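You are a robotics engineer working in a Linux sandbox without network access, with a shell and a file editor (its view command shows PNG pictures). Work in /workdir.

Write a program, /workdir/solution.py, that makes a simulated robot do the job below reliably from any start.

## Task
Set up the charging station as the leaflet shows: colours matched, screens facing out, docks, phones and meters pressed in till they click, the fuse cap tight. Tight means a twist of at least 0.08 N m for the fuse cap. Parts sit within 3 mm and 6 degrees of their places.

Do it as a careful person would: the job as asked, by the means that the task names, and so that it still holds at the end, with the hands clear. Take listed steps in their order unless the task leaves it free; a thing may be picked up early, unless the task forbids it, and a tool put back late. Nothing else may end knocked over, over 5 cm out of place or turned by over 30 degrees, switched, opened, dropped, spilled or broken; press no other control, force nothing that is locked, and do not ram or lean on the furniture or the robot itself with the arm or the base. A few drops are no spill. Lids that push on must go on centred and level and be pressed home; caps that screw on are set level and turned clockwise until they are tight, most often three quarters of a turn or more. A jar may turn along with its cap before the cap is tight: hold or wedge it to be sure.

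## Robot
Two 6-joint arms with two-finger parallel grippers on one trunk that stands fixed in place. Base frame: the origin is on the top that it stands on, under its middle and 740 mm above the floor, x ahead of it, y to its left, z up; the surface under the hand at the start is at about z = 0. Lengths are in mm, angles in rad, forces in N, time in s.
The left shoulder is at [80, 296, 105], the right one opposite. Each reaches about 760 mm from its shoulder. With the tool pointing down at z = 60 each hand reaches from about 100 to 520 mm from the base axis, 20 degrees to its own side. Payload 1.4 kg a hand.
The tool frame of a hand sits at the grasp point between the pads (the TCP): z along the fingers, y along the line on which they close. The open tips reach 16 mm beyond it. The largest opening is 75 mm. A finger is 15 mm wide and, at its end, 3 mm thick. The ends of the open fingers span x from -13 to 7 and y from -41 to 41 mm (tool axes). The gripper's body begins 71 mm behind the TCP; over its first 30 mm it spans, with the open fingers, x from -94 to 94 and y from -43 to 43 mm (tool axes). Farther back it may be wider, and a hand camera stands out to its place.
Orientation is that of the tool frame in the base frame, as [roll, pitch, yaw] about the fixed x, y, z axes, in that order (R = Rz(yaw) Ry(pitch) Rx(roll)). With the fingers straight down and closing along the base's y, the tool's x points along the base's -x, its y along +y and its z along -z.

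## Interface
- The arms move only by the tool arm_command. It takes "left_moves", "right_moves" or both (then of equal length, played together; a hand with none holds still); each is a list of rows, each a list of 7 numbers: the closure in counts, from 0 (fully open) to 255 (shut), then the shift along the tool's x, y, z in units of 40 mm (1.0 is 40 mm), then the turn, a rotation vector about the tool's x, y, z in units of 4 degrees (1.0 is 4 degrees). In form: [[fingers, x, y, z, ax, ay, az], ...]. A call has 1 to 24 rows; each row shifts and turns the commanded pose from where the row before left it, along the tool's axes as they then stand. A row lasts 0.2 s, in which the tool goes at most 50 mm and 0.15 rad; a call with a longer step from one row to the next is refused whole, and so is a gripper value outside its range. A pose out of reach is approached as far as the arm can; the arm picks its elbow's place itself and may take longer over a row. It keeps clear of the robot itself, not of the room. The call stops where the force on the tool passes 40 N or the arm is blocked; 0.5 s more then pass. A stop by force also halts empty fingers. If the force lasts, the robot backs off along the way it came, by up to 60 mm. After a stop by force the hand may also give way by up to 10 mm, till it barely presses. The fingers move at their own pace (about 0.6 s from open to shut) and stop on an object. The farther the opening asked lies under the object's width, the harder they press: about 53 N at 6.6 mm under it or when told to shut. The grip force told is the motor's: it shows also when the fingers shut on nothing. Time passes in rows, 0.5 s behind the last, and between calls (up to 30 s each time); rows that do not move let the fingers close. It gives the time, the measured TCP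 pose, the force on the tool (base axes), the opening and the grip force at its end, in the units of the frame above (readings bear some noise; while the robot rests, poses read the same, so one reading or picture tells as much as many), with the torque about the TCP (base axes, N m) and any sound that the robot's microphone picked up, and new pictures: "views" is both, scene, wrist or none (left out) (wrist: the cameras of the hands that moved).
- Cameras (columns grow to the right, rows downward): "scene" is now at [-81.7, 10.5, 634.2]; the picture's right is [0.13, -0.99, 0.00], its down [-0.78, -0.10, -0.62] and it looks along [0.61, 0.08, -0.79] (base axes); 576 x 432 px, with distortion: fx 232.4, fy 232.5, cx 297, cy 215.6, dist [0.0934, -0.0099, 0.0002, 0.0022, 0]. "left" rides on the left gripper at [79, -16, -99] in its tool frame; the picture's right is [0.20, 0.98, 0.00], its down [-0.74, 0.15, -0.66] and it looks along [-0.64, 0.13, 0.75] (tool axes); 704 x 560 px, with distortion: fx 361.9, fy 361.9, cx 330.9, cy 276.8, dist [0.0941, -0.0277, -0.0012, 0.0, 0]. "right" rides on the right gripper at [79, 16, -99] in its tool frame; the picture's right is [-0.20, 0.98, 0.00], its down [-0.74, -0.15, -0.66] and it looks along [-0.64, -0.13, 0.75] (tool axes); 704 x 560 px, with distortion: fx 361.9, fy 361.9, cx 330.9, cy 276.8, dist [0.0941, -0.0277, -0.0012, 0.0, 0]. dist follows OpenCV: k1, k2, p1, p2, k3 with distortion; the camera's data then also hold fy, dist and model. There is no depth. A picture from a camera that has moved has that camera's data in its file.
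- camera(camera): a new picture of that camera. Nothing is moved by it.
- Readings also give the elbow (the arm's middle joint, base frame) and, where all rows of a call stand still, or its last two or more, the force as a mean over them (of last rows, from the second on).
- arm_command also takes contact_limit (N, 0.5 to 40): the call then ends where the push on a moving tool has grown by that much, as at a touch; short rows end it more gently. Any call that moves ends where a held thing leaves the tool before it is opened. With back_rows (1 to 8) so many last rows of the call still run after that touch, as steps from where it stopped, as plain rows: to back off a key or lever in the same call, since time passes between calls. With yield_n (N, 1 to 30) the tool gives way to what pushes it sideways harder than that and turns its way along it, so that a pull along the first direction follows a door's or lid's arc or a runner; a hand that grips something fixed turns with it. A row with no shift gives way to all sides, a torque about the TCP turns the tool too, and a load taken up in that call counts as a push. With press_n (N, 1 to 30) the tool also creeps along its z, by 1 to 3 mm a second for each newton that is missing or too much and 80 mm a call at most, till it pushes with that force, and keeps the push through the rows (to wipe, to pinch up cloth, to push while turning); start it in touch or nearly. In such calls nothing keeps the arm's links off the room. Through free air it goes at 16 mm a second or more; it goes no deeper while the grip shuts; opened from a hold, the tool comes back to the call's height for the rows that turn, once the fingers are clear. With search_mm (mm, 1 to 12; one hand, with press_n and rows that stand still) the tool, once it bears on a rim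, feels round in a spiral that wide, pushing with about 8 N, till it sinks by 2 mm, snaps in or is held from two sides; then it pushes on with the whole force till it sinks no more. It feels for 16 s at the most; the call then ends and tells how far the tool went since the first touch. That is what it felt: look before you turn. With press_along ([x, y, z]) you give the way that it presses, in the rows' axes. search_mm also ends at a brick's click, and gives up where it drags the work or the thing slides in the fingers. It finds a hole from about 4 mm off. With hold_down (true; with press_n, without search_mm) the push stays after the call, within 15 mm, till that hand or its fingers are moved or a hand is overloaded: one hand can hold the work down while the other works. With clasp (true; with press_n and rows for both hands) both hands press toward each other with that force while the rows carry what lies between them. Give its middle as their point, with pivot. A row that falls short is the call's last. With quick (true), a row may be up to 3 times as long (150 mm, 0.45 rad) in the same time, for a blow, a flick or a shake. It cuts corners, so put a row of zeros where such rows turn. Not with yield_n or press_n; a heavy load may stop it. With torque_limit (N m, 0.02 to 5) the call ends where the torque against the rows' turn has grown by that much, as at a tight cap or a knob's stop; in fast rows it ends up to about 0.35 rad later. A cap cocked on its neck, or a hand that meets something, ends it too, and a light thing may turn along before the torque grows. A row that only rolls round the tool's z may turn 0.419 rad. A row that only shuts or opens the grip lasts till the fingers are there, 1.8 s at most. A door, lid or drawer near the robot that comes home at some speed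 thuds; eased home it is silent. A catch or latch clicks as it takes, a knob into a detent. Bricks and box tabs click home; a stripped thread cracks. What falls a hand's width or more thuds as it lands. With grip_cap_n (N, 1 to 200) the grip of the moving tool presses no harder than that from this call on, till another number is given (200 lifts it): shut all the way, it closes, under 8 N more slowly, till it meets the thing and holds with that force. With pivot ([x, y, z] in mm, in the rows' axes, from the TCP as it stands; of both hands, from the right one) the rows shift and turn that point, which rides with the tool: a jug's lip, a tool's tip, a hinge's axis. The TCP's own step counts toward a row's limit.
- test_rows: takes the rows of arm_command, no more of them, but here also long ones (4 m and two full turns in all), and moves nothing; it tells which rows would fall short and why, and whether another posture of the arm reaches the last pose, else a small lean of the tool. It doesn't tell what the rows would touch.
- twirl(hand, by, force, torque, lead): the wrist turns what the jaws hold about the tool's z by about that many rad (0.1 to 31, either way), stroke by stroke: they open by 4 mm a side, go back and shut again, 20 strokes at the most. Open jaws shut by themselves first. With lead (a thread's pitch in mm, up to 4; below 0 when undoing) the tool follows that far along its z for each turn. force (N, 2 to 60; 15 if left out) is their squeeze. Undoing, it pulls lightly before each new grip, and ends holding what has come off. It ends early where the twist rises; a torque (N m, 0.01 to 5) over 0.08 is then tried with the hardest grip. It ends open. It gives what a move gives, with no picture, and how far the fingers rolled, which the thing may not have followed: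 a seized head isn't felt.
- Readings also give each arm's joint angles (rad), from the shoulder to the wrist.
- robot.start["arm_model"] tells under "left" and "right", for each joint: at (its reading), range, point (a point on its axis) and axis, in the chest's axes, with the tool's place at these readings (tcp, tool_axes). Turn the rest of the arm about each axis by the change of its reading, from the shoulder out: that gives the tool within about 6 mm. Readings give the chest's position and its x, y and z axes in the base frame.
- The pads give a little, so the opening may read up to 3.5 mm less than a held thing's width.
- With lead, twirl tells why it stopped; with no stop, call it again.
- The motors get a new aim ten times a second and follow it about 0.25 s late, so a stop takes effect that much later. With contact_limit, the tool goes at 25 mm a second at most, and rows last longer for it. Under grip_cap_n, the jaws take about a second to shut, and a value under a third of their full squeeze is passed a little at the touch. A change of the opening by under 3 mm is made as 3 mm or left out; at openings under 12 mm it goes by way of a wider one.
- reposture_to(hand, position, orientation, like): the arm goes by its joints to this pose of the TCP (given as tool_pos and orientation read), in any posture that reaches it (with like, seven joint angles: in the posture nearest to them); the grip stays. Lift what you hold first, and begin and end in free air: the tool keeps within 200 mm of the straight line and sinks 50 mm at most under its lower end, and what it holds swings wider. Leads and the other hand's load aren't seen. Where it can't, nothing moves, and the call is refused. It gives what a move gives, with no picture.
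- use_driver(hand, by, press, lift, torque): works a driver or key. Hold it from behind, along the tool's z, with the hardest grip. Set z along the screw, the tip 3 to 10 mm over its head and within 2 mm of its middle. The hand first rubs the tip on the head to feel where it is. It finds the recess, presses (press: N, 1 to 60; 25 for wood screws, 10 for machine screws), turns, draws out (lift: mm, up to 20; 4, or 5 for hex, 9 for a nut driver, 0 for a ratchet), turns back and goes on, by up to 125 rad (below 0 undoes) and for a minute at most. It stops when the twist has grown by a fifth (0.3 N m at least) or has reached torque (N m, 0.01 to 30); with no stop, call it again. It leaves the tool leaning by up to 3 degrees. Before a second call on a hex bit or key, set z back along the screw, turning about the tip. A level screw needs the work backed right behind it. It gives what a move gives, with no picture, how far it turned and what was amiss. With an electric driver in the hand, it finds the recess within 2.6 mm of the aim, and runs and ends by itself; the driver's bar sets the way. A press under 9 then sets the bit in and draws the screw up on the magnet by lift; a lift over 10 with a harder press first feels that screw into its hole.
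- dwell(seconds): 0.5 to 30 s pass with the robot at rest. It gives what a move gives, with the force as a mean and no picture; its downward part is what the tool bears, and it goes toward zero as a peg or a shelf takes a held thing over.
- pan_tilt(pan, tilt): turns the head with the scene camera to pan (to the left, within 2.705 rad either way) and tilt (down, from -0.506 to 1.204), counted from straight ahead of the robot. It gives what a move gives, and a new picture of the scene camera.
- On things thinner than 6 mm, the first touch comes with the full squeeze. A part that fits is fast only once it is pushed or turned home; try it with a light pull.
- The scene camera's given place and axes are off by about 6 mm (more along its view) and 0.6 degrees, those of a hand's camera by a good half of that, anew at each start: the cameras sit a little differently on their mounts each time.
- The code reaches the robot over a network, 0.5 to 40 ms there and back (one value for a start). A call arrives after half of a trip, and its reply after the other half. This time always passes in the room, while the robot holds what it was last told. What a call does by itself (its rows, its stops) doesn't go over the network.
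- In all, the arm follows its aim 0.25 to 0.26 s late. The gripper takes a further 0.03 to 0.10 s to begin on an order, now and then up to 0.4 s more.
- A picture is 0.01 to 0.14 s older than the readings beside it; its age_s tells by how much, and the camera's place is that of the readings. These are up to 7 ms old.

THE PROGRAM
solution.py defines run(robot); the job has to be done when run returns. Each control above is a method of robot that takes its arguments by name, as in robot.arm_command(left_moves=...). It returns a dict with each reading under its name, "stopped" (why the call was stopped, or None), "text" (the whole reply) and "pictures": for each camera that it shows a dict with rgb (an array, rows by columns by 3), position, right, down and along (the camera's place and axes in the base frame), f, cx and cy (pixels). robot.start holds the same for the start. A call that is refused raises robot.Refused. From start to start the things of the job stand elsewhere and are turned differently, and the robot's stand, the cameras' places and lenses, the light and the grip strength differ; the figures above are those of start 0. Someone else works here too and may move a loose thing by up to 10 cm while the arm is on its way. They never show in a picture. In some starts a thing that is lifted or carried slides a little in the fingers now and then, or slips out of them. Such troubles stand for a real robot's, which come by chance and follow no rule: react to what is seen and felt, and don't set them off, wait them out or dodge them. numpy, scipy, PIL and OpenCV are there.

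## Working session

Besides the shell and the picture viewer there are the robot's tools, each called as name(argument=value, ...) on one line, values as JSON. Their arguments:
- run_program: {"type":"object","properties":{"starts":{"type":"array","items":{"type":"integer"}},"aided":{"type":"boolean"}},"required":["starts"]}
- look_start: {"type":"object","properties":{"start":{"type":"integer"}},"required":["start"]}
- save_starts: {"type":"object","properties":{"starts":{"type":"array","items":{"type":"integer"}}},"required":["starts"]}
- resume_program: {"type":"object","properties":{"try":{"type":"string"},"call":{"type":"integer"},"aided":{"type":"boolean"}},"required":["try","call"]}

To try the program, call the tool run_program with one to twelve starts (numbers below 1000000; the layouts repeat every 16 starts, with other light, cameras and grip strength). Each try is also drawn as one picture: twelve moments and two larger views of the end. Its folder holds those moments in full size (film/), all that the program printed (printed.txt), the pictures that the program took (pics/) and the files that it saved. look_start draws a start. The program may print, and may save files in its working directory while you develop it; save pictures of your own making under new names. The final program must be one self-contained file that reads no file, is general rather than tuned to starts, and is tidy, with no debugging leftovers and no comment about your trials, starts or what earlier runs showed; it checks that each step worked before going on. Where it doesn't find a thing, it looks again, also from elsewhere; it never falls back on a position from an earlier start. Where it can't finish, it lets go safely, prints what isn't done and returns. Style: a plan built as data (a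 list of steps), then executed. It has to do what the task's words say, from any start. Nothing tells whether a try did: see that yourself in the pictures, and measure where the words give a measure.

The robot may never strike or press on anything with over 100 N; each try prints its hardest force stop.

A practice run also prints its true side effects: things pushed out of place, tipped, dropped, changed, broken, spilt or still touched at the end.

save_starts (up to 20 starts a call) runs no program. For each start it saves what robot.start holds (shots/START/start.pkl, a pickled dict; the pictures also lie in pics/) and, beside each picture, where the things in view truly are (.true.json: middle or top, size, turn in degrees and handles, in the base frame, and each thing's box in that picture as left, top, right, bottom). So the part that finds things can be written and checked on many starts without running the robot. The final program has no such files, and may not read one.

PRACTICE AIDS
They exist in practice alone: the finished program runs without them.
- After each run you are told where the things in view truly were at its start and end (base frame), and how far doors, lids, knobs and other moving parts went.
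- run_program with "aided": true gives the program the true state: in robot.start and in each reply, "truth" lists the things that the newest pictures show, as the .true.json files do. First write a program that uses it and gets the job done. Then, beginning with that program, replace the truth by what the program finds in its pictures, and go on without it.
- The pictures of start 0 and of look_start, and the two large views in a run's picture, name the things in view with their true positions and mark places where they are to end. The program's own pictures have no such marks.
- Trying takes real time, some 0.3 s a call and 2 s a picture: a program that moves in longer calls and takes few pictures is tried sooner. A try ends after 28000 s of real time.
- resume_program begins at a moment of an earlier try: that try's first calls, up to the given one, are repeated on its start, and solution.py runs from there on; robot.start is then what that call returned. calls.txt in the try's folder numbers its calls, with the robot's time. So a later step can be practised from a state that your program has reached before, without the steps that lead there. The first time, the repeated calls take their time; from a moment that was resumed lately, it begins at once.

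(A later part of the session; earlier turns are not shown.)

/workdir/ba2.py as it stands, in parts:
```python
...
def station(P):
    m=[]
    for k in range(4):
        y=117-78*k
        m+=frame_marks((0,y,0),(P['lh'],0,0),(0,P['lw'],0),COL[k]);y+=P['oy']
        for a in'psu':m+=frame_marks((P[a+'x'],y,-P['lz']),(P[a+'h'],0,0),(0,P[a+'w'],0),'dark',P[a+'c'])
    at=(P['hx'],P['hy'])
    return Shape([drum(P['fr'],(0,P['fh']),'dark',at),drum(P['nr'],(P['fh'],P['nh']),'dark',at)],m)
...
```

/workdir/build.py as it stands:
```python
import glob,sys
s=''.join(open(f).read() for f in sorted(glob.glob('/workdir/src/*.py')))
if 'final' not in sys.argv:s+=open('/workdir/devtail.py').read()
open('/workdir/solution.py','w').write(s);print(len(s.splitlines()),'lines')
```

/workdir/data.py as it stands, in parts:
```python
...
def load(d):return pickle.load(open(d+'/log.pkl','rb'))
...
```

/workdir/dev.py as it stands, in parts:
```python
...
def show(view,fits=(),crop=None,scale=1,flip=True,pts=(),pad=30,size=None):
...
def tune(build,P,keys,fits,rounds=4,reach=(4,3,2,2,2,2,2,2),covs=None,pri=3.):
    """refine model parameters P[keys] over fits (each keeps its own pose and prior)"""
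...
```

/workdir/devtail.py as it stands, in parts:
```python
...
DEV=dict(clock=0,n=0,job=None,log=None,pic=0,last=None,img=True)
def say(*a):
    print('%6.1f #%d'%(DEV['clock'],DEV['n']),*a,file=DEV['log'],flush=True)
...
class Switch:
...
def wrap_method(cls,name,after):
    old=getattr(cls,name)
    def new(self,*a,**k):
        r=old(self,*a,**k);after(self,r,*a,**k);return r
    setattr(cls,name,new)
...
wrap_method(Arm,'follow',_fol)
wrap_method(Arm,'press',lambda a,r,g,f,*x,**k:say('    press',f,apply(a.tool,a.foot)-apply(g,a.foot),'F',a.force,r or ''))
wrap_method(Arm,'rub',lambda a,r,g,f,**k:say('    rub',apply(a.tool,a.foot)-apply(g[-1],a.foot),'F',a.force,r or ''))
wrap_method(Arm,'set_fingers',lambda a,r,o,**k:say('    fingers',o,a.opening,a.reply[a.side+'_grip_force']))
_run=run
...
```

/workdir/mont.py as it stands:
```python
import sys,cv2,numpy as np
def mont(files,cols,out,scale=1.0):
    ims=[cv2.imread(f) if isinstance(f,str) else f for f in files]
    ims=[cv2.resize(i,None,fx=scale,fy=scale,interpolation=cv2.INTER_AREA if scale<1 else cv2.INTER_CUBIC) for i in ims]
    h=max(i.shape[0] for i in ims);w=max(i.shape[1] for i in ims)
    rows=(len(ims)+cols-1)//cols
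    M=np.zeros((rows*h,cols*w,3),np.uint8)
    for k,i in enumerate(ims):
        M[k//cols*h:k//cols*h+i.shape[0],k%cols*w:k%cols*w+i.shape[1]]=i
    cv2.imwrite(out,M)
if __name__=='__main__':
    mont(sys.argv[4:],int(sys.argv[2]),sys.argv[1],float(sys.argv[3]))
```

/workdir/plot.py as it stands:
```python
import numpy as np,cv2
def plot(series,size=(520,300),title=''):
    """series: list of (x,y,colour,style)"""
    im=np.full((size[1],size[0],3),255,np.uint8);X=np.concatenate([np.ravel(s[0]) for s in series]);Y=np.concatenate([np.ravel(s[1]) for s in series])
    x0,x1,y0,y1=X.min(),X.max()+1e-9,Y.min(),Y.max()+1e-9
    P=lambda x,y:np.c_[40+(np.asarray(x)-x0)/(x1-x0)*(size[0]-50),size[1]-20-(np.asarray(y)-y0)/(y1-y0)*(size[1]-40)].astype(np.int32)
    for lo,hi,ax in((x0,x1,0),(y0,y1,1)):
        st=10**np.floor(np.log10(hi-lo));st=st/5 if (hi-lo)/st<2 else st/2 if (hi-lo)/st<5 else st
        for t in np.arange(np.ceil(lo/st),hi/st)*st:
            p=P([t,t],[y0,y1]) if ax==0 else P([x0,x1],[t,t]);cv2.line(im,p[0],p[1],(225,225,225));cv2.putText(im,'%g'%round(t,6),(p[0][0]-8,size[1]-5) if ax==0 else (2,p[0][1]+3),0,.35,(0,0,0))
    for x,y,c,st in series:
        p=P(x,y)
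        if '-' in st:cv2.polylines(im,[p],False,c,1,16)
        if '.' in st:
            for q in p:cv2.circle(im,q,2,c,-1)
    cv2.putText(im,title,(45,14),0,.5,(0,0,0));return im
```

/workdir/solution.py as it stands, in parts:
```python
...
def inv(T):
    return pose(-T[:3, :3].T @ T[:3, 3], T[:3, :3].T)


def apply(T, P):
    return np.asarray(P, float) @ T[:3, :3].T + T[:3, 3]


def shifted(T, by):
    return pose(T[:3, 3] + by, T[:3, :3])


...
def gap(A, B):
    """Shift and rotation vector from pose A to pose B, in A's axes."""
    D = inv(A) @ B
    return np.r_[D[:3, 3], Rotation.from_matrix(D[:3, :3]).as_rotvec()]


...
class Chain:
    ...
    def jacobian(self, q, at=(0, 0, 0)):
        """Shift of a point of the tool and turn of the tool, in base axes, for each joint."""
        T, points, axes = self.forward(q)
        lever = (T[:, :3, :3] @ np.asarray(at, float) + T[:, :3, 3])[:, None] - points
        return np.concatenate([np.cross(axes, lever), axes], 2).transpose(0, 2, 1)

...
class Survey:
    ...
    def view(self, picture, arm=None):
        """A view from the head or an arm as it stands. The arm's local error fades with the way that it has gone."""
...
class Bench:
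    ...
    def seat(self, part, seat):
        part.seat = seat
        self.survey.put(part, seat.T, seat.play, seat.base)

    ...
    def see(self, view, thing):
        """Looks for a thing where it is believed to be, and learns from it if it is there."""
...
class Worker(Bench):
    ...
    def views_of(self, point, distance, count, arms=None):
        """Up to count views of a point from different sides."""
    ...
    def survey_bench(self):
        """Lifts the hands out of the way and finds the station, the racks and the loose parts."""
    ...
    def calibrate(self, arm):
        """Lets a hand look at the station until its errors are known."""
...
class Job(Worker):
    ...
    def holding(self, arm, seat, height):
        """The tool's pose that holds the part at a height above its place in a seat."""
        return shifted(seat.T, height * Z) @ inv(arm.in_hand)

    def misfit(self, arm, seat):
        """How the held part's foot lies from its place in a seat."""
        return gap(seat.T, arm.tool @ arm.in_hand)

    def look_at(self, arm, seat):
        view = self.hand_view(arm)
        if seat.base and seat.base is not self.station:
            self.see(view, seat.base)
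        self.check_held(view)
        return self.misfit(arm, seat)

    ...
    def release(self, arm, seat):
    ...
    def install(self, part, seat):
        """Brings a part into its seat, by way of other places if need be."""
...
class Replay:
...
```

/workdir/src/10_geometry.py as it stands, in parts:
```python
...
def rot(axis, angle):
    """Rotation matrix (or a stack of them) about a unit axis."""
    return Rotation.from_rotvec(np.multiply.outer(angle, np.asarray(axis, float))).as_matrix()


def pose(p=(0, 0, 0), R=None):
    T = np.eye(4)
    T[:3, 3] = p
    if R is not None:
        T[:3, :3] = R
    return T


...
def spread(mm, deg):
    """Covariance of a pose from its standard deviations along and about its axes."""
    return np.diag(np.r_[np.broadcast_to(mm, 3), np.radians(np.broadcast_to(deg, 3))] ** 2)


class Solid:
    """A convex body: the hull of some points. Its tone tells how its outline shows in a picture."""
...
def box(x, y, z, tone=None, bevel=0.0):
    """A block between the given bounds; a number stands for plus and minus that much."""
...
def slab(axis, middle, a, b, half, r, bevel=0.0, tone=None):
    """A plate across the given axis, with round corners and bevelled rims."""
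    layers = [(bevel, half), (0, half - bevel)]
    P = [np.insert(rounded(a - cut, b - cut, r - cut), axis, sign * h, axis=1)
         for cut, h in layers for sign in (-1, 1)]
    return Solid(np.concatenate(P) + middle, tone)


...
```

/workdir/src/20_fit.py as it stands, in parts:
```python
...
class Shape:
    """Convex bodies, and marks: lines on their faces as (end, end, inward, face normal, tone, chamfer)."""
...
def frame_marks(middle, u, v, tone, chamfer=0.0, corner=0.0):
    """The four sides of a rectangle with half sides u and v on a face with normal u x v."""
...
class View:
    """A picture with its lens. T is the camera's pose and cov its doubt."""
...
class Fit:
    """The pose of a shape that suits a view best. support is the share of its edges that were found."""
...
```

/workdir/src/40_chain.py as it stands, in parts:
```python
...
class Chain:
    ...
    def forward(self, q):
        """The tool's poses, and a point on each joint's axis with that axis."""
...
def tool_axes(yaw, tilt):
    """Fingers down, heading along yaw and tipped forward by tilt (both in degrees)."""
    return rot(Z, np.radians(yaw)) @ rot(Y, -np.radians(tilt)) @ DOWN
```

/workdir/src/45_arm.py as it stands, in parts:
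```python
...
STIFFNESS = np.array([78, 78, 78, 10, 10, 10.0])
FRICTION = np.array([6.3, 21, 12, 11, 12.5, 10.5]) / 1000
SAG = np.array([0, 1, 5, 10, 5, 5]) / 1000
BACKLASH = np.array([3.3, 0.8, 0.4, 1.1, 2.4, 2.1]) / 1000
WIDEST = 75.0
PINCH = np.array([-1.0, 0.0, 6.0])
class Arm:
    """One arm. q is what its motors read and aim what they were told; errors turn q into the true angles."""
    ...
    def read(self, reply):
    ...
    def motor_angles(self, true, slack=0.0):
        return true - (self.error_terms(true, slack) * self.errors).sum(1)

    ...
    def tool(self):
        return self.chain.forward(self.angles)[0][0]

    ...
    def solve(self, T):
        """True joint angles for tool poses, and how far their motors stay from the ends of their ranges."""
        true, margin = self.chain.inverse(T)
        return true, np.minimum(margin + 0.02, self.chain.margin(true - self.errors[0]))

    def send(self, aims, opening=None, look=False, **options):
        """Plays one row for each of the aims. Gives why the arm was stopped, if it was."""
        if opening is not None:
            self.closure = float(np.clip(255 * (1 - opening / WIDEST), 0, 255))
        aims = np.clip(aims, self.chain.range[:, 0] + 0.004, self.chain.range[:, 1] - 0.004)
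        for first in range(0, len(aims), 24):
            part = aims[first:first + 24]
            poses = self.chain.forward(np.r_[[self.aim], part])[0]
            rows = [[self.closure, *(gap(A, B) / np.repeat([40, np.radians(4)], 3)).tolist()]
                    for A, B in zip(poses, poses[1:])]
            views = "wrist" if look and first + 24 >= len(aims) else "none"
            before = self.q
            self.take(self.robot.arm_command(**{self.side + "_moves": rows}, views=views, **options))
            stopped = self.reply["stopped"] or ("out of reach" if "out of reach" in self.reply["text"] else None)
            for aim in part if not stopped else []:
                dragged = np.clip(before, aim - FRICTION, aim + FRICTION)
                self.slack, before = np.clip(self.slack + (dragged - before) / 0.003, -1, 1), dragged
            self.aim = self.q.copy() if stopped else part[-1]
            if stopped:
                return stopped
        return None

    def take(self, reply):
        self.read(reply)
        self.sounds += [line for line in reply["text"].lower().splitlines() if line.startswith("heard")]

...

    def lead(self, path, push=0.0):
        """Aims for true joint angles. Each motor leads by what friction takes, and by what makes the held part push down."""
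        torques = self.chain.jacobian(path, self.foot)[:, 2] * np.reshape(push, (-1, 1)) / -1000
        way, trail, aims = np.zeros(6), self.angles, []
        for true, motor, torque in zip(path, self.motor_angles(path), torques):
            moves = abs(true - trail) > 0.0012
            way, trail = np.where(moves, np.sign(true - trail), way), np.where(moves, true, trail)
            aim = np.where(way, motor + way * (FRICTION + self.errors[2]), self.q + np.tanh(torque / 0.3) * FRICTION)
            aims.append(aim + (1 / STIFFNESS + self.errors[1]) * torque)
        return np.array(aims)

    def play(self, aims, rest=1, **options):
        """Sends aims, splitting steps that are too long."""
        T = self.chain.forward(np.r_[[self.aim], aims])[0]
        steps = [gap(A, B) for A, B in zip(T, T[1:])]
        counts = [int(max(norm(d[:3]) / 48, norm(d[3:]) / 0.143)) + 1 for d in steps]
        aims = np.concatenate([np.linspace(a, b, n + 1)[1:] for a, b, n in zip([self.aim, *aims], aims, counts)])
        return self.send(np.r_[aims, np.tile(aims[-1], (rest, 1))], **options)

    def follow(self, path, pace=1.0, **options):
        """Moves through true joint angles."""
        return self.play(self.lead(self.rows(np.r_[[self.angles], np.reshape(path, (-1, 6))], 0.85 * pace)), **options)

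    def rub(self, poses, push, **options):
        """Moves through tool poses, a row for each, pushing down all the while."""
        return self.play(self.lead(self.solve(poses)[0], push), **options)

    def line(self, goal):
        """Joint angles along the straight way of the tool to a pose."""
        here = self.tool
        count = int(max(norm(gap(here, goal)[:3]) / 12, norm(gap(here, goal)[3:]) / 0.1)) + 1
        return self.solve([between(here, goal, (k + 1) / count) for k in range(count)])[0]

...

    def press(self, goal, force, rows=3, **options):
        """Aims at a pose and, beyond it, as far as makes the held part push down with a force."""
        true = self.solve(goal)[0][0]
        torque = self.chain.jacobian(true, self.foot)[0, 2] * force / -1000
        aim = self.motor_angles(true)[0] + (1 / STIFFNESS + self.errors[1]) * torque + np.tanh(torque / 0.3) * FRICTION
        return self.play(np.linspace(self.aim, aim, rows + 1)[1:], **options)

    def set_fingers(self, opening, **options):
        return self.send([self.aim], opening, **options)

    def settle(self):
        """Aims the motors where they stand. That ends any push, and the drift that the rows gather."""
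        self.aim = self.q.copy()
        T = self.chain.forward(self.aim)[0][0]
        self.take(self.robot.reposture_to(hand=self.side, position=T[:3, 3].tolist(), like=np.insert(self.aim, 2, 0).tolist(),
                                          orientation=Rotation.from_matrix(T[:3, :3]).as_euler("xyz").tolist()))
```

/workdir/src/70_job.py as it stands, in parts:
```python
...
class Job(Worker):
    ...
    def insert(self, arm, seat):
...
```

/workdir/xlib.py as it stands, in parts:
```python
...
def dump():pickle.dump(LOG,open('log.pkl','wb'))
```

```bash
cd /workdir && d=$(ls -d runs/* | tail -1); echo $d; sed -n '/RESUMED/,$p' $d/log.txt | grep -v "fit st" | grep -v " held T"| cut -c1-200
```

```text
runs/014_start5
   0.0 #0 RESUMED
 132.2 #2     move r 0.2 err [-1.03  0.19 -0.66] dq [  1.   9. -16.  13.  -3.   3.] lag [ 6. 12.  4. -2. 15.  7.] 
 134.2 #3     move r 0.1 err [-1.08 -2.25 -5.44] dq [ -0.  19. -19.  21.  -0.   3.] lag [  1. -40.  31. -32.  13. -14.] 
 134.2 #3   miss [-6.29 -2.07 11.06 -0.95  0.71 -0.13] depth 12 F [2.7 5.1 0.9]
 138.5 #4     rub [-2.43 -1.92 -1.37] F [1.7 2.1 4.1] 
 138.5 #4   miss [-6.11 -1.91 10.99 -0.73 -0.23  0.  ] depth 12 F [1.7 2.1 4.1]
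 142.8 #5     rub [-2.32 -1.43 -0.12] F [1.5 2.3 5.5] 
 142.8 #5   miss [-6.11 -1.92 11.09 -0.56  0.28  0.31] depth 12 F [1.5 2.3 5.5]
 147.1 #6     rub [-1.33 -1.95  0.08] F [0.8 1.4 4.6] 
 147.1 #6   miss [-6.07 -1.81 11.04 -0.74 -0.14 -0.04] depth 12 F [0.8 1.4 4.6]
 151.3 #7     rub [-1.66 -1.69  0.15] F [0.7 2.6 4.8] 
 151.3 #7   miss [-6.23 -1.78 11.09 -0.55  0.5   0.28] depth 12 F [0.7 2.6 4.8]
```

```bash
cd /workdir && cat > exp.py <<'EOF'
def experiment(robot,n):
    a=Arm(robot,'right' if n%2 else 'left');y=150 if n%2 else 150
    a.follow(np.r_[a.line(pose(a.tool[:3,3]+(-10,0,75),tool_axes(0,25)))])
    a.follow(a.solve(pose((380,y,190),tool_axes(0,44 if n%2 else 30)))[0])
    R=[]
    def go(tag,aim):
        T=a.chain.forward(aim)[0][0]
        a.take(robot.reposture_to(hand=a.side,position=T[:3,3].tolist(),orientation=Rotation.from_matrix(T[:3,:3]).as_euler('xyz').tolist(),like=np.insert(aim,2,0).tolist()));a.aim=aim
        R.append((tag,a.aim.copy(),a.q.copy(),a.force.copy(),a.reply['text'][-150:],a.reply['clock']));pickle.dump(R,open('R.pkl','wb'))
    c=a.q.copy();rng=np.random.default_rng(n)
    band=np.array([7,24,15,15,12,10])/1000
    for k in range(70):
        go('rand',a.q+np.sign(rng.normal(0,1,6)-(a.q-c)*30)*(band+rng.uniform(0,.025,6)*rng.choice([.4,1])))
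    sg=np.array([1,1,-1,1,1,1.])
    go('pre',a.q+sg*.05)
    for k in range(25):go('step',a.aim+sg*.002)
EOF
python build.py; cat > t.py <<'EOF'
import pickle,numpy as np,glob
exec(open('dev.py').read())
from plot import plot
np.set_printoptions(precision=1,suppress=True,linewidth=200)
ims=[]
for s in (1,2):
    d=sorted(glob.glob(f'runs/*_start{s}'))[-1]
    R=pickle.load(open(d+'/R.pkl','rb'))
    A=np.array([r[1]-p[2] for p,r in zip(R,R[1:]) if r[0]=='rand'])*1000;D=np.array([r[2]-p[2] for p,r in zip(R,R[1:]) if r[0]=='rand'])*1000
    for j in range(6):
        m=abs(D[:,j])>1.5;L=A[:,j]-D[:,j];print(s,j,'moved',m.sum(),'+ %.1f %.1f'%(L[m&(A[:,j]>0)].mean(),L[m&(A[:,j]>0)].std()),'- %.1f %.1f'%(L[m&(A[:,j]<0)].mean(),L[m&(A[:,j]<0)].std()),'stuck',np.sort(A[~m,j])[[0,-1]] if (~m).any() else '')
    print(np.array([(r[1]-r[2])*1000 for r in R if r[0]=='step']).T.round().astype(int));print(R[5][5]-R[4][5],R[5][4][-90:])
EOF
```

```text
1779 lines
```

run_program(starts=[1,2], aided=true)

```text
start 1: the program ran to its end; ended at 79 s after 98 calls; force stops 0; side effects: none; picture: runs/015_start1/film.png
truly, at the start (base frame, mm): back rest middle [374.0, -277.0, 51.0], turned -103.0 degrees; back rest middle [417.0, -286.0, 51.0], turned -103.0 degrees; back rest middle [460.0, -296.0, 51.0], turned -103.0 degrees; back rest middle [503.0, -306.0, 51.0], turned -103.0 degrees; red dock middle [316.0, 146.0, 15.0], turned -64.0 degrees; red phone middle [418.0, 257.0, 70.0], turned -93.0 degrees; plug-in meter middle [290.0, -149.0, 41.0], turned -86.0 degrees; yellow dock middle [382.0, 362.0, 15.0], turned -93.0 degrees; yellow phone middle [522.0, 252.0, 70.0], turned -93.0 degrees; plug-in meter middle [293.0, -197.0, 41.0],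 turned -86.0 degrees; green dock middle [128.0, 36.0, 13.0], turned -55.0 degrees; green phone middle [366.0, 260.0, 70.0], turned -93.0 degrees; plug-in meter middle [296.0, -245.0, 41.0], turned -86.0 degrees; blue dock middle [210.0, 80.0, 15.0], turned -118.0 degrees; blue phone middle [470.0, 255.0, 70.0], turned -93.0 degrees; plug-in meter middle [299.0, -293.0, 41.0], turned -86.0 degrees
truly, at the end (base frame, mm): back rest middle [374.0, -277.0, 51.0], turned -103.0 degrees; back rest middle [417.0, -286.0, 51.0], turned -103.0 degrees; back rest middle [460.0, -296.0, 51.0], turned -103.0 degrees; back rest middle [503.0, -306.0, 51.0], turned -103.0 degrees; red dock middle [316.0, 146.0, 15.0], turned -64.0 degrees; red phone middle [418.0, 257.0, 70.0], turned -93.0 degrees; yellow dock middle [382.0, 362.0, 15.0], turned -93.0 degrees; yellow phone middle [522.0, 252.0, 70.0], turned -93.0 degrees; plug-in meter middle [293.0, -197.0, 41.0], turned -86.0 degrees; green dock middle [128.0, 36.0, 13.0], turned -55.0 degrees; green phone middle [366.0, 260.0, 70.0], turned -93.0 degrees; plug-in meter middle [296.0, -245.0, 41.0], turned -86.0 degrees; blue dock middle [210.0, 80.0, 15.0], turned -118.0 degrees; blue phone middle [470.0, 255.0, 70.0], turned -93.0 degrees; plug-in meter middle [299.0, -293.0, 41.0], turned -86.0 degrees; fuse cap middle [397.0, -388.0, 12.0], turned -175.0 degrees
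clock 79 calls 98 cpu 0

start 2: the program ran to its end; ended at 78 s after 98 calls; force stops 0; side effects: none; picture: runs/015_start2/film.png
truly, at the start (base frame, mm): back rest middle [341.0, -222.0, 51.0], turned -105.0 degrees; back rest middle [384.0, -233.0, 51.0], turned -105.0 degrees; back rest middle [426.0, -244.0, 51.0], turned -105.0 degrees; back rest middle [469.0, -255.0, 51.0], turned -105.0 degrees; fuse middle [211.0, -220.0, 24.0], turned -77.0 degrees; red dock middle [275.0, -136.0, 15.0], turned -139.0 degrees; red phone middle [432.0, 392.0, 70.0], turned -78.0 degrees; plug-in meter middle [167.0, -33.0, 41.0], turned -77.0 degrees; yellow dock middle [317.0, 302.0, 15.0], turned -75.0 degrees; yellow phone middle [533.0, 414.0, 70.0], turned -78.0 degrees; plug-in meter middle [178.0, -80.0, 41.0], turned -77.0 degrees; green dock middle [159.0, 158.0, 15.0], turned -7.0 degrees; green phone middle [381.0, 381.0, 70.0], turned -78.0 degrees; plug-in meter middle [189.0, -126.0, 41.0], turned -77.0 degrees; blue dock middle [99.0, 143.0, 13.0], turned 158.0 degrees; blue phone middle [482.0, 403.0, 70.0], turned -78.0 degrees
truly, at the end (base frame, mm): back rest middle [341.0, -222.0, 51.0], turned -105.0 degrees; back rest middle [384.0, -233.0, 51.0], turned -105.0 degrees; back rest middle [426.0, -244.0, 51.0], turned -105.0 degrees; back rest middle [469.0, -255.0, 51.0], turned -105.0 degrees; fuse middle [211.0, -220.0, 24.0], turned -77.0 degrees; red dock middle [275.0, -136.0, 15.0], turned -139.0 degrees; red phone middle [432.0, 392.0, 70.0], turned -78.0 degrees; plug-in meter middle [167.0, -33.0, 41.0], turned -77.0 degrees; yellow dock middle [317.0, 302.0, 15.0], turned -75.0 degrees; yellow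 phone middle [533.0, 414.0, 70.0], turned -78.0 degrees; plug-in meter middle [178.0, -80.0, 41.0], turned -77.0 degrees; green dock middle [159.0, 158.0, 15.0], turned -7.0 degrees; green phone middle [381.0, 381.0, 70.0], turned -78.0 degrees; plug-in meter middle [189.0, -126.0, 41.0], turned -77.0 degrees; blue dock middle [99.0, 143.0, 13.0], turned 158.0 degrees; blue phone middle [482.0, 403.0, 70.0], turned -78.0 degrees
clock 78 calls 98 cpu 0
```

```bash
cd /workdir && python t.py
```

```text
1 0 moved 67 + 4.7 1.4 - -5.4 1.5 stuck [-7.2  7.1]
1 1 moved 53 + 21.3 10.9 - -24.9 12.0 stuck [-33.1  48.9]
1 2 moved 68 + 10.1 23.3 - -12.0 29.6 stuck [-15.8 -15.8]
1 3 moved 63 + 13.3 12.1 - -13.6 12.4 stuck [-31.   21.4]
1 4 moved 53 + 16.9 3.1 - -14.8 2.8 stuck [-20.3  21.8]
1 5 moved 62 + 11.4 3.0 - -11.0 2.4 stuck [-17.2  13.6]
[[  1   2   3   5   7   7   4   6   6   6   6   6   7   8   9   3   5   6   7   7   7   8   6   6   6]
 [ 33  36  39  41  26  28  32  34  36  38  41  42  45  47  49  32  33  36  38  40  30  24  26  28  30]
 [-25 -29 -43 -46 -16 -20 -40 -47 -50 -54 -56 -51 -55 -57 -59 -34 -35 -39 -40 -42 -24 -10 -16 -18 -21]
 [ 27  29  31  33  13  15  18  22  25  28  30  32  34  36  38  23  21  23  25  27  18  10  12  14  17]
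 [ 16  19  19  21  21  22  16  17  18  15  15  16  18  20  22  14  13  15  18  18  20  23  17  18  20]
 [ 12  12  11  11  13  13  10  10  10   9   7   7   7   9  10   5   5   5   6   6   8  10   5   5   5]]
0.7999999999999989  axes: [[1.0, 0.0, 0.0], [0.0, 1.0, 0.0], [0.0, 0.0, 1.0]]
head pan, tilt: [-0.154, 0.949]
2 0 moved 67 + 5.4 1.8 - -5.9 1.9 stuck [-7.1  8.5]
2 1 moved 69 + 17.3 2.1 - -20.6 3.2 stuck 
2 2 moved 60 + 11.4 3.6 - -17.9 4.0 stuck [-21.6  16. ]
2 3 moved 65 + 15.3 3.8 - -14.5 3.5 stuck [-19.5  18.7]
2 4 moved 67 + 11.7 2.6 - -11.1 2.7 stuck [13.1 13.8]
2 5 moved 67 + 10.7 2.3 - -11.1 3.0 stuck [10.9 12.7]
[[  7   9   8   8   7   3   5   6   6   7   6   8   8   4   6   6   7   7   4   6   7   8   5   5   6]
 [ 13  15  14  16  18  16  18  20  21  23  13  15  17  13  15  17  19  20  17  19  20  22  20  21  23]
 [-21 -23 -19 -18 -20 -21 -24 -26 -27 -28 -14 -16 -18 -19 -21 -23 -25 -25 -21 -22 -24 -25 -27 -24 -26]
 [ 15  17  14  14  16  16  18  20  21  22   9  11  13  13  15  17  19  19  16  16  18  20  20  18  20]
 [ 17  18  14  14  15   9   9  11  12  14  13  14  16  12  12  13  14  16  11  11  13  14  10   9  11]
 [ 14  14  14  15  14  11  12  14  14  15  12  13  13  11  13  13  13  13  12  14  13  15  15  12  13]]
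0.6999999999999993 t axes: [[1.0, 0.0, 0.0], [0.0, 1.0, 0.0], [0.0, 0.0, 1.0]]
head pan, tilt: [0.115, 0.981]
```

```bash
cd /workdir
python - <<'EOF'
s=open('src/45_arm.py').read()
s=s.replace("FRICTION = np.array([6.3, 21, 12, 11, 12.5, 10.5]) / 1000","FRICTION = np.array([5.8, 20.5, 13.5, 13.5, 13, 11]) / 1000")
old=s[s.index("            for aim in part if not stopped"):s.index("            self.aim = self.q.copy() if stopped")]
s=s.replace(old,"            self.track_slack(before, [] if stopped else part)\n")
s=s.replace('''    def take(self, reply):''','''    def track_slack(self, start, aims):
        """Notes on which side of its backlash each joint lies, from how far it has gone since it last turned round."""
        at, way = start, np.zeros(6)
        for aim in aims:
            dragged = np.clip(at, aim - FRICTION, aim + FRICTION)
            back = (dragged - at) * way < 0
            self.slack = np.clip(self.slack + back * (at - start) / BACKLASH, -1, 1)
            start, way, at = np.where(back, at, start), np.where(dragged == at, way, dragged - at), dragged
        self.slack = np.clip(self.slack + (self.q - start) / np.maximum(BACKLASH, 0.0015), -1, 1)

    def take(self, reply):''')
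a=s.index("    def lead(self");b=s.index("    def play(self")
s=s[:a]+'''    def lead(self, path):
        """Aims for true joint angles: each motor that has to move leads by what friction takes."""
        way, trail, aims = np.zeros(6), self.angles, []
        for true, motor in zip(path, self.motor_angles(path)):
            moves = abs(true - trail) > 0.0012
            way, trail = np.where(moves, np.sign(true - trail), way), np.where(moves, true, trail)
            aims.append(np.where(way, motor + way * (FRICTION + self.errors[2]), self.q))
        return np.array(aims)

'''+s[b:]
a=s.index("    def rub(self");b=s.index("    def line(self")
s=s[:a]+s[b:]
a=s.index("    def press(self");b=s.index("    def set_fingers")
s=s[:a]+'''    def sight(self, point):
        """The turns of the shoulder and of two wrist joints that bring the foot to a point."""
        J = self.chain.jacobian(self.angles, self.foot)[0, :3] * (SHOULDER + WRIST)
        return np.linalg.pinv(J) @ (point - apply(self.tool, self.foot))

    def steer(self, point):
        """Turns the wrist until the shoulder alone can lower the foot on to a point."""
        for _ in range(6):
            turn = self.sight(point) * WRIST
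            way = np.sign(turn) * (abs(turn) > 0.003)
            if not way.any():
                return
            lag = np.clip((self.aim - self.q) * way, FRICTION, 1.6 * FRICTION)
            self.send([self.q + way * (abs(turn) + lag + BACKLASH * (1 - way * self.slack))] * 2)

    def lower(self, point, beyond, **options):
        """Lowers the foot by the shoulder alone, while friction holds the other joints."""
        turn = self.sight(point - beyond * Z) * SHOULDER
        return self.send([self.q + share * turn + FRICTION * SHOULDER for share in (0.4, 0.7, 1, 1)], **options)

    def press(self, true, forces, **options):
        """Aims at joint angles and, beyond them, as far as makes the foot push with each of the forces in turn."""
        torques = np.reshape(forces, (-1, 3)) @ self.chain.jacobian(true, self.foot)[0, :3] / 1000
        bends = (1 / STIFFNESS + self.errors[1]) * torques + np.tanh(torques / (2 * FRICTION * STIFFNESS)) * FRICTION
        return self.play(self.motor_angles(true) + bends, **options)

'''+s[b:]
s=s.replace("WIDEST = 75.0","SHOULDER, WRIST = np.array([[0, 1, 0, 0, 0, 0], [0, 0, 0, 1, 1, 0]])\nWIDEST = 75.0")
open('src/45_arm.py','w').write(s)
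s=open('devtail.py').read()
a=s.index("wrap_method(Arm,'press'");b=s.index("wrap_method(Arm,'set_fingers'")
s=s[:a]+'''wrap_method(Arm,'press',lambda a,r,g,f,**k:say('    press',np.reshape(f,(-1,3))[-1],apply(a.tool,a.foot)-apply(a.chain.forward(g)[0][0],a.foot),'F',a.force,r or ''))
wrap_method(Arm,'sight',lambda a,r,p:say('      sight',(r*1000)[[1,3,4]].round(),apply(a.tool,a.foot)-p))
wrap_method(Arm,'lower',lambda a,r,p,b,**k:say('    lower',apply(a.tool,a.foot)-p,'F',a.force))
'''+s[b:]
open('devtail.py','w').write(s)
s=open('exp.py').read()
EOF
cat > exp.py <<'EOF'
def experiment(robot,n):
    old={};exec(open('/workdir/runs/008_start5/solution.py').read().split('# ---- dev only')[0],old)
    jo=old['Job'](Switch('/workdir/runs/008_start5',92,robot));DEV['img']=False
    try:
        jo.survey_bench()
        for a in jo.arms:jo.calibrate(a)
        jo.install(jo.meters[0],jo.seats['meter','red'])
    except Resumed:pass
    j=jo;j.__class__=Job;j.survey.__class__=Survey
    for a in j.arms:a.__class__=Arm
    DEV['img']=True;say('RESUMED')
    a=j.arms[1];seat=j.seats['meter','red']
    for off in (-4.3,-3.3,-5.3,-2.3):
        off=np.array([off,0,-.7]);at=lambda h:shifted(j.holding(a,seat,h),off)
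        a.settle();a.follow(a.line(at(seat.depth+16)),.2);a.follow(a.line(at(seat.depth+8)),.1,look=True);j.look_at(a,seat)
        rim=apply(seat.T,(0,0,seat.depth))+off
        a.steer(rim);a.lower(rim,3.5,look=True)
        if j.look_at(a,seat)[2]<seat.depth-3:break
        t=np.arange(10)*2*np.pi/8
        a.press(a.angles,[(0,0,-2),(0,0,-4),*np.c_[3*np.cos(t),3*np.sin(t),-4+0*t],(0,0,-2)],look=True)
        if j.look_at(a,seat)[2]<seat.depth-3:break
    else:return
    off=np.r_[j.misfit(a,seat)[:2],0]
    a.follow(a.line(at(-1)),.08,look=True);j.look_at(a,seat)
    q=a.solve(at(0))[0][0]
    for f in (5,10,14,18,22,26,30):
        a.press(q,np.outer([f-3,f],-Z))
        if a.sounds:break
    a.press(q,np.outer([f/2,0],-Z),look=True);j.look_at(a,seat)
    j.release(a,seat)
    V=[]
    for v in j.views_of(apply(seat.T,(0,0,30)),95,7):
        j.see(v,j.meters[0]);V.append(v)
EOF
python build.py
```

```text
1802 lines
```

resume_program(try="008_start5", call=92, aided=true)

```text
start 5: the program ran to its end; ended at 173 s after 28 calls; force stops 0; side effects: none; picture: runs/016_start5/film.png
truly, at the start (base frame, mm): back rest middle [419.0, -289.0, 51.0], turned -88.0 degrees; back rest middle [463.0, -288.0, 51.0], turned -88.0 degrees; back rest middle [507.0, -286.0, 51.0], turned -88.0 degrees; back rest middle [551.0, -285.0, 51.0], turned -88.0 degrees; red dock middle [157.0, 0.0, 13.0], turned 86.0 degrees; red phone middle [432.0, 302.0, 70.0], turned -92.0 degrees; plug-in meter middle [319.0, -106.0, 41.0], turned -112.0 degrees; yellow dock middle [121.0, 197.0, 13.0], turned 54.0 degrees; yellow phone middle [535.0, 299.0, 70.0], turned -92.0 degrees; plug-in meter middle [301.0, -150.0, 41.0], turned -112.0 degrees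; green dock middle [312.0, 180.0, 15.0], turned -134.0 degrees; green phone middle [379.0, 303.0, 70.0], turned -92.0 degrees; plug-in meter middle [282.0, -195.0, 41.0], turned -112.0 degrees; blue dock middle [243.0, 160.0, 15.0], turned -82.0 degrees; blue phone middle [483.0, 300.0, 70.0], turned -92.0 degrees; plug-in meter middle [264.0, -239.0, 41.0], turned -112.0 degrees
truly, at the end (base frame, mm): back rest middle [419.0, -289.0, 51.0], turned -88.0 degrees; back rest middle [463.0, -288.0, 51.0], turned -88.0 degrees; back rest middle [507.0, -286.0, 51.0], turned -88.0 degrees; red dock middle [157.0, 0.0, 13.0], turned 86.0 degrees; red phone middle [432.0, 302.0, 70.0], turned -92.0 degrees; plug-in meter middle [384.0, 160.0, 57.0], turned -90.0 degrees; yellow dock middle [121.0, 197.0, 13.0], turned 54.0 degrees; yellow phone middle [535.0, 299.0, 70.0], turned -92.0 degrees; plug-in meter middle [301.0, -150.0, 41.0], turned -112.0 degrees; green dock middle [312.0, 180.0, 15.0], turned -134.0 degrees; green phone middle [379.0, 303.0, 70.0], turned -92.0 degrees; plug-in meter middle [282.0, -195.0, 41.0], turned -112.0 degrees; blue dock middle [243.0, 160.0, 15.0], turned -82.0 degrees; blue phone middle [483.0, 300.0, 70.0], turned -92.0 degrees; plug-in meter middle [264.0, -239.0, 41.0], turned -112.0 degrees; fuse cap middle [432.0, -219.0, 12.0], turned -63.0 degrees
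clock 173 calls 28 cpu 10
```

```bash
cd /workdir && d=$(ls -d runs/* | tail -1); echo $d; sed -n '/RESUMED/,$p' $d/log.txt | grep -v "fit st" | grep -v " held T"| cut -c1-200
```

```text
runs/016_start5
   0.0 #0 RESUMED
 130.9 #2     move r 0.2 err [-0.82 -0.34 -0.49] dq [-0.  1. -2.  4. -4.  2.] lag [  6.  20. -12.   9.  17.   9.] 
 132.6 #3     move r 0.1 err [-0.73 -1.51 -1.22] dq [ -1.  13. -25.  23.  -2.   1.] lag [  1. -34.  38. -37.  15. -14.] 
 132.6 #3   miss [-5.27 -1.5  17.82 -0.52  0.48 -0.12] depth 12 F [ 0.3  0.5 -0.2]
 132.6 #3       sight [ 14. -10.   1.] [-0.97 -1.46  6.54]
 133.7 #4       sight [11.  2.  1.] [0.33 1.21 5.75]
 133.7 #4       sight [17.  0.  1.] [0.33 1.21 9.25]
 135.1 #5     lower [-0.17  0.19 -2.94] F [-1.3 -3.9  0.3]
 135.1 #5   miss [-2.43  0.12  8.76 -0.69 -1.79 -0.38] depth 12 F [-1.3 -3.9  0.3]
 136.8 #6     move r 0.08 err [ 0.5  -0.22  3.86] dq [  4.   4. -19.  14.  14.   0.] lag [-10. -25.  32. -28. -27. -11.] 
 136.8 #6   miss [-2.15  0.2   3.06 -0.38 -1.34 -0.  ] depth 12 F [1.8 5.  3.5]
 138.1 #7     press [-0. -0. -5.] [-1.98  0.45  0.26] F [ 0.1 -0.1  6.9] 
 139.2 #8     press [ -0.  -0. -10.] [-3.26 -0.68 -1.36] F [-2.3 -3.5 11.4] 
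 140.4 #9     press [ -0.  -0. -14.] [-4.15 -1.35 -3.01] F [-1.1 -1.7 16.9] 
 141.5 #10     press [ -0.  -0. -18.] [-5.44 -2.92 -6.37] F [-0.3 -0.8 22.5] 
 142.6 #11    TEXT arm_command None ['heard: snap']
 142.6 #11     press [ -0.  -0. -22.] [ -6.47  -2.85 -10.03] F [ 1.   2.1 26.1] 
 144.2 #12     press [-0. -0. -0.] [-0.52  0.55  0.86] F [-1.5 -2.3 -0.6] 
 144.2 #12   miss [-2.5   0.33  1.55  0.    0.73 -0.06] depth 12 F [-1.5 -2.3 -0.6]
 145.2 #13     fingers 34.0 34.0 0.1
 147.8 #14     move r 0.25 err [-0.08 -0.35 -0.15] dq [ -1. -54. 108. -61.  -3.  -3.] lag [   7.   74. -121.   75.   16.   14.] 
 147.8 #14    fit meter ok 312 0.84 [-2.33  0.26  2.11  0.14  0.97  0.01]
 150.6 #16     move r 1.0 err [ 0.11 -0.02 -6.17] dq [  1.   5.  15. -10.   2.  -5.] lag [ -6. -25.  -1.  -3. -15.  -6.] 
 150.6 #16    fit meter ok 254 0.87 [-1.3  -0.13  0.61 -0.17  0.67  0.3 ]
 154.2 #18     move r 1.0 err [-0.58 -0.22 -4.92] dq [ 1.  8.  3.  0.  2. -1.] lag [ -7. -28.  11. -14. -15. -10.] 
 154.2 #18    fit meter ok 235 0.66 [-1.36 -0.66  0.86  0.14  0.02  1.12]
 157.9 #20     move r 1.0 err [-0.8  -1.05 -0.02] dq [ 1. -7. 11. -2.  5.  2.] lag [ -7.  27. -25.  16. -18. -13.] 
 157.9 #20    fit meter ok 105 0.67 [-0.12  0.29  0.54  0.21 -0.23 -0.57]
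 162.8 #22     move r 1.0 err [ 0.26 -0.69 -2.82] dq [-2.  4.  2.  0. -4. -1.] lag [  8. -24.  11. -14.  17.  12.] 
 162.8 #22    fit meter NO 223 0.60 [ 0.37 -0.17 -0.8  -0.19  0.03 -0.26]
 166.0 #24     move r 1.0 err [-1.11 -0.22 -3.89] dq [ 0.  0. 12. -8. -6. -1.] lag [  6. -21. -25.  21.  -7.  12.] 
 166.0 #24    fit meter ok 198 0.81 [-0.81 -0.57  0.15 -0.25 -0.02  0.22]
 169.7 #26     move r 1.0 err [-0.27 -0.17 -2.19] dq [-0.  5. -2.  4. -0.  4.] lag [ -5. -25.  16. -18. -13. -15.] 
 169.7 #26    fit meter NO 197 0.61 [ 0.08 -0.81  0.26  0.67 -0.68  0.15]
 172.6 #28     move r 1.0 err [ 0.44 -0.95 -3.63] dq [ 0.  1. 11. -9.  6.  0.] lag [ -6. -21. -25.  23.   7. -11.] 
 172.6 #28    fit meter NO 164 0.61 [-0.37 -0.39  0.23 -0.08 -0.06  1.18]
```

```bash
cd /workdir && cat > m1.py <<'EOF'
import pickle,os
src=open('/workdir/solution.py').read();exec(src);DEV['log']=open('/dev/null','w')
live=Replay('/workdir/runs/016_start5')
exec(open('exp.py').read().replace("DEV['img']=True","DEV['img']=False").replace("V.append(v)","V.append(v);G.append((v,j.station.T.copy(),j.meters[0].T.copy(),DEV['fit']))"))
G=[];experiment(live,5)
pickle.dump([(dict(image=v.image,focus=v.focus,centre=v.centre,dist=v.dist,size=v.size,T=inv(S)@v.T,blinds=[]),inv(S)@M) for v,S,M,f in G],open('m1.pkl','wb'))
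ims=[show(v,[f],crop=True,size=(390,500),pad=14) for v,S,M,f in G]
cv2.imwrite('v/a.png',np.vstack([np.hstack([cv2.copyMakeBorder(i,0,500-i.shape[0],0,390-i.shape[1],0) for i in row]) for row in (ims[:4],ims[3:7])]))
for v,S,M,f in G:print(inv(S)[:3,:3]@(v.T[:3,3]-M[:3,3]),gap(S@pose((-25,117,-10)),f.T)*np.repeat([1,57.3],3))
EOF
python m1.py
```

```text
[-171.15  -14.17  134.47] [-1.83 -0.11  0.01 -0.11  1.29  0.31]
[-109.63 -129.83  136.93] [-1.96 -0.72  0.41  0.16  0.92  1.23]
[  13.33 -172.05  142.1 ] [-1.09  0.3   0.2   0.18  0.73 -0.22]
[-184.04  -71.06   56.92] [-0.7  -0.1  -1.01 -0.21  0.9   0.02]
[-223.31  -88.01  141.83] [-1.85 -0.55 -0.04 -0.26  0.84  0.5 ]
[ -82.28 -183.04   60.38] [-1.01 -0.79  0.04  0.63  0.21  0.47]
[ -94.55 -220.25  143.01] [-1.46 -0.37  0.01 -0.12  0.83  1.51]
```

View /workdir/v/a.png

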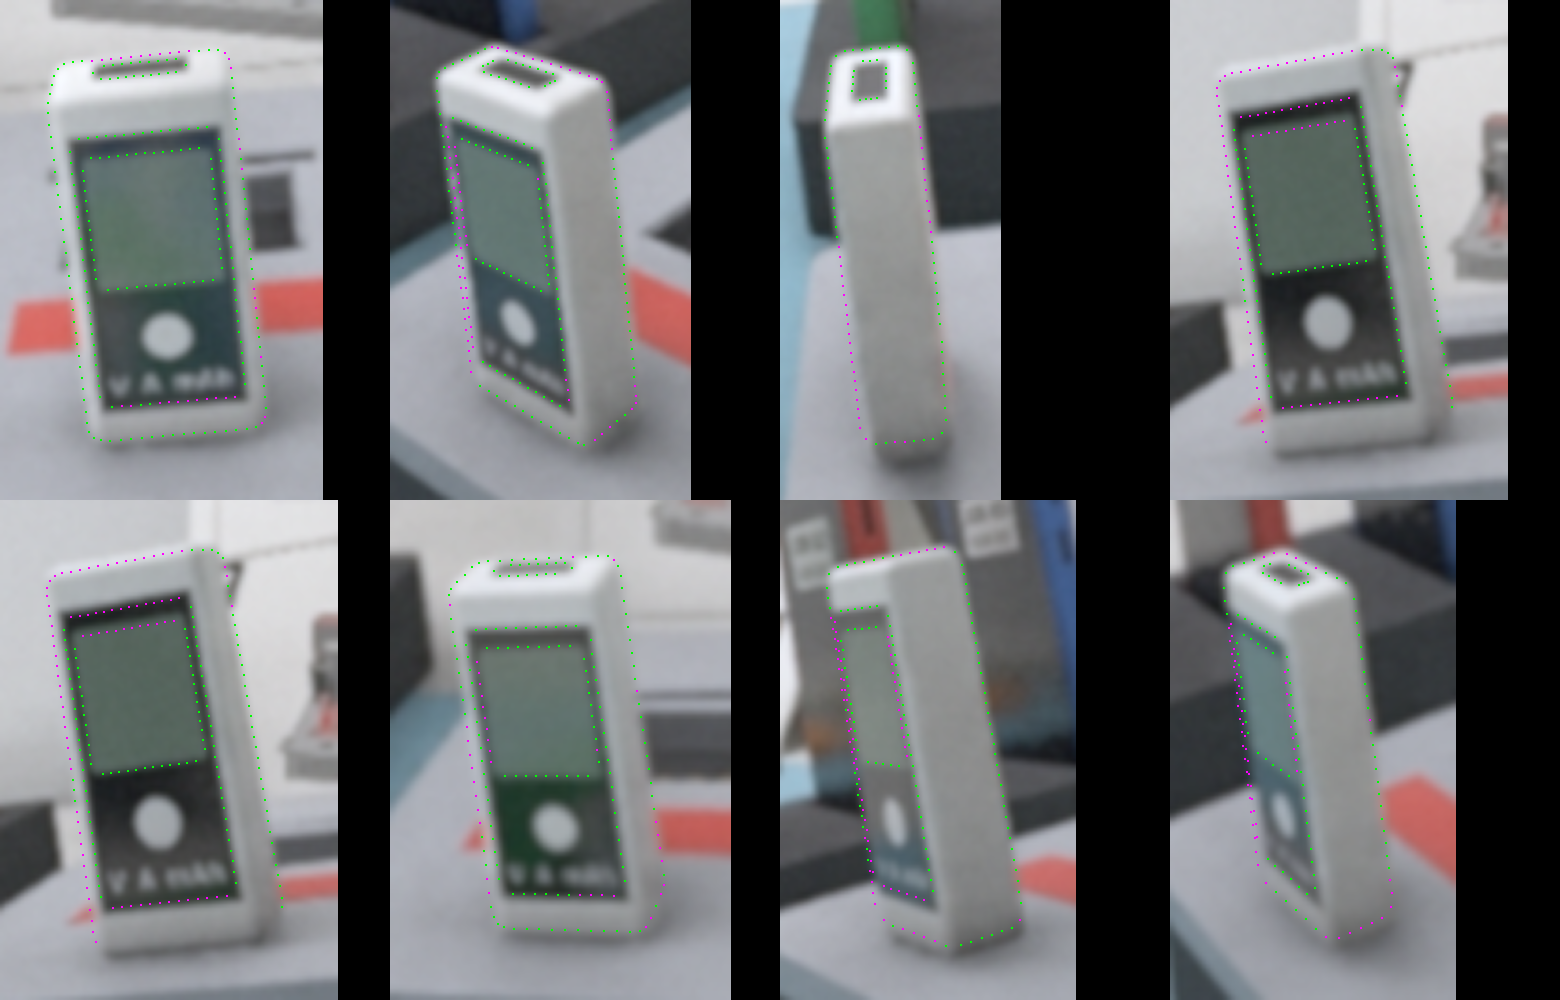

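```bash
cd /workdir && cat > m2.py <<'EOF'
exec(open('dev.py').read())
G=pickle.load(open('m1.pkl','rb'));V=[]
for d,M in G:
    v=View.__new__(View);v.__dict__.update(d);V.append(v)
def build(P):
    T=pose((P['dx']*.1,P['dy']*.1,0),rot(Y,P['pitch']/400)@rot(X,P['roll']/400)@rot(Z,P['yaw']/200))
    s=Shape([slab(0,(0,0,(P['z0']+P['z1'])/2),P['a'],(P['z1']-P['z0'])/2,P['b'],2.1,P['bev'],'any')],
      frame_marks((P['sx'],0,(P['s0']+P['s1'])/2),(P['s1']-P['s0'])/2*Z,P['sw']*Y,'dark')+frame_marks((P['sx'],0,(P['l0']+P['l1'])/2),(P['l1']-P['l0'])/2*Z,P['lw']*Y,'light')+frame_marks((0,0,P['z1']),P['px']*X,P['py']*Y,'dark'))
    return Shape([Solid(apply(T,o.points),o.tone) for o in s.solids],[(apply(T,a),apply(T,b),*r) for a,b,*r in s.marks])
P=dict(dx=0,dy=0,pitch=0,roll=0,yaw=0,z0=12,z1=62,a=12,b=6,bev=1.3,sx=-6,s0=17.7,s1=55.7,sw=9.65,l0=34.5,l1=52.9,lw=8.3,px=2.36,py=6.19)
S=pose((-25,117,-10));fits=[Fit(v,build(P),S,spread((.12,.12,.12),.06),search=False) for v in V]
P=tune(build,P,list(P),fits,rounds=8,reach=(4,4,3,3,2,2,2,2),pri=1.)
print([round(f.support,2) for f in fits])
ims=[show(v,[f],crop=True,size=(390,500),pad=14) for v,f in zip(V,fits)]
cv2.imwrite('v/a.png',np.hstack([cv2.copyMakeBorder(ims[k],0,500-ims[k].shape[0],0,390-ims[k].shape[1],0) for k in (0,1,3,5)]))
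for v in V:
    f=Fit(v,build(P),S,spread(3,2));print(gap(S,f.T)*np.repeat([1,57.3],3),round(f.support,2))
EOF
python m2.py
```

```text
med|res| 0.208 support 0.77 dx=-2.98(0.73) dy=0.02(0.65) pitch=-0.54(0.55) roll=0.40(0.40) yaw=-0.35(0.40) z0=11.46(0.08) z1=62.16(0.06) a=11.94(0.05) b=6.13(0.07) bev=0.90(0.11) sx=-5.89(0.06) s0=16.28(0.08) s1=55.46(0.07) sw=9.66(0.04) l0=33.66(0.08) l1=52.82(0.08) lw=8.07(0.05) px=2.22(0.06) py=6.11(0.09)
[np.float64(0.92), np.float64(0.85), np.float64(0.61), np.float64(0.81), np.float64(0.85), np.float64(0.64), np.float64(0.69)]
[-0.32  0.04  0.29  0.   -0.21  0.12] 0.9
[-0.17  0.02  0.26  0.48 -0.16  0.12] 0.84
[-1.1   2.46 -1.17  0.09  0.92 -0.26] 0.67
[ 0.48  0.23 -0.08 -0.25  0.35  1.26] 0.81
[ 1.05  0.27 -0.65 -0.3   0.12 -0.27] 0.86
[-0.48 -1.54  0.18 -0.81  0.34 -1.34] 0.69
[-0.44 -1.44  0.5  -0.05 -0.16 -0.45] 0.71
```

View /workdir/v/a.png

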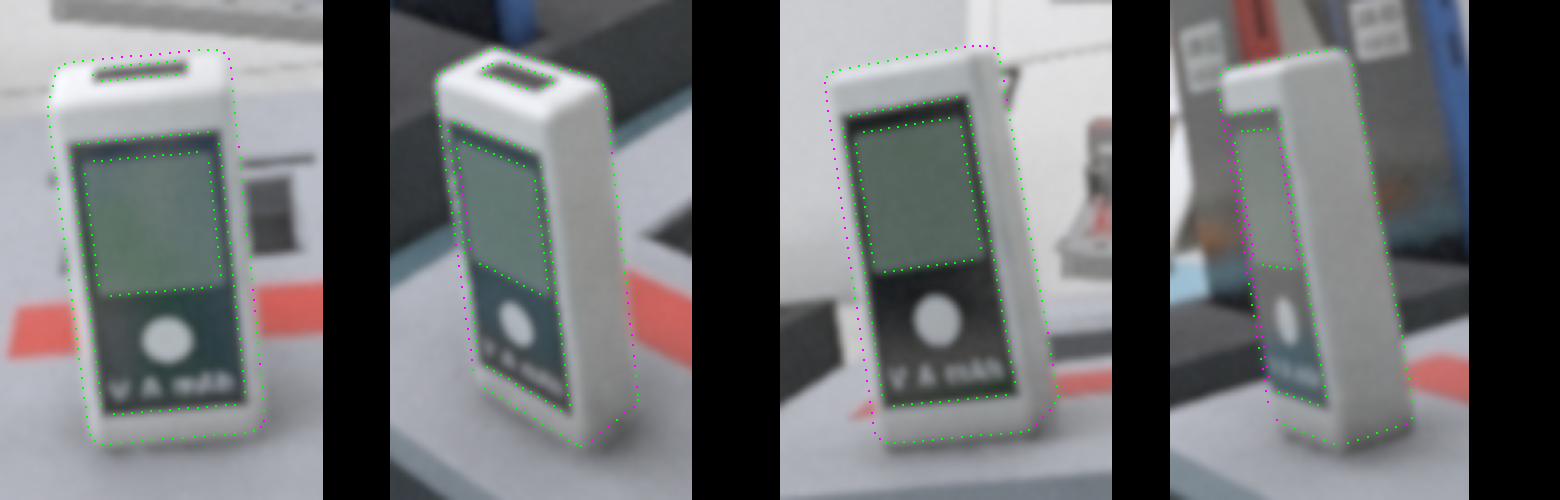

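```bash
cd /workdir && python - <<'EOF'
s=open('src/30_models.py').read()
a=s.index("METER = ");b=s.index("FUSE = ")
s=s[:a]+'''METER = Shape([slab(0, (0, 0, 36.85), 12, 25.25, 6.05, 2.1, 0.9, "any"), box(2.25, 6, (0, 13))],
              frame_marks((-6.05, 0, 35.87), 19.59 * Z, 9.66 * Y, "dark")
              + frame_marks((-6.05, 0, 43.24), 9.58 * Z, 8.1 * Y, "light")
              + frame_marks((0, 0, 62.1), 2.25 * X, 6.12 * Y, "dark"))
'''+s[b:]
open('src/30_models.py','w').write(s)
import cv2,numpy as np,glob
print(sorted(glob.glob('runs/008_start2/dbg/*')))
ims=[cv2.imread(f'runs/008_start2/dbg/{n:04d}.jpg') for n in (9,10,13,19,34,37)]
cv2.imwrite('v/a.png',np.hstack([cv2.resize(i[220:480,320:450],None,fx=2,fy=2,interpolation=cv2.INTER_CUBIC) for i in ims if i is not None]))
EOF
```

```text
['runs/008_start2/dbg/0003.jpg', 'runs/008_start2/dbg/0004.jpg', 'runs/008_start2/dbg/0005.jpg', 'runs/008_start2/dbg/0007.jpg', 'runs/008_start2/dbg/0008.jpg', 'runs/008_start2/dbg/0009.jpg', 'runs/008_start2/dbg/0010.jpg', 'runs/008_start2/dbg/0013.jpg', 'runs/008_start2/dbg/0015.jpg', 'runs/008_start2/dbg/0019.jpg', 'runs/008_start2/dbg/0024.jpg', 'runs/008_start2/dbg/0029.jpg', 'runs/008_start2/dbg/0034.jpg', 'runs/008_start2/dbg/0037.jpg']
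```

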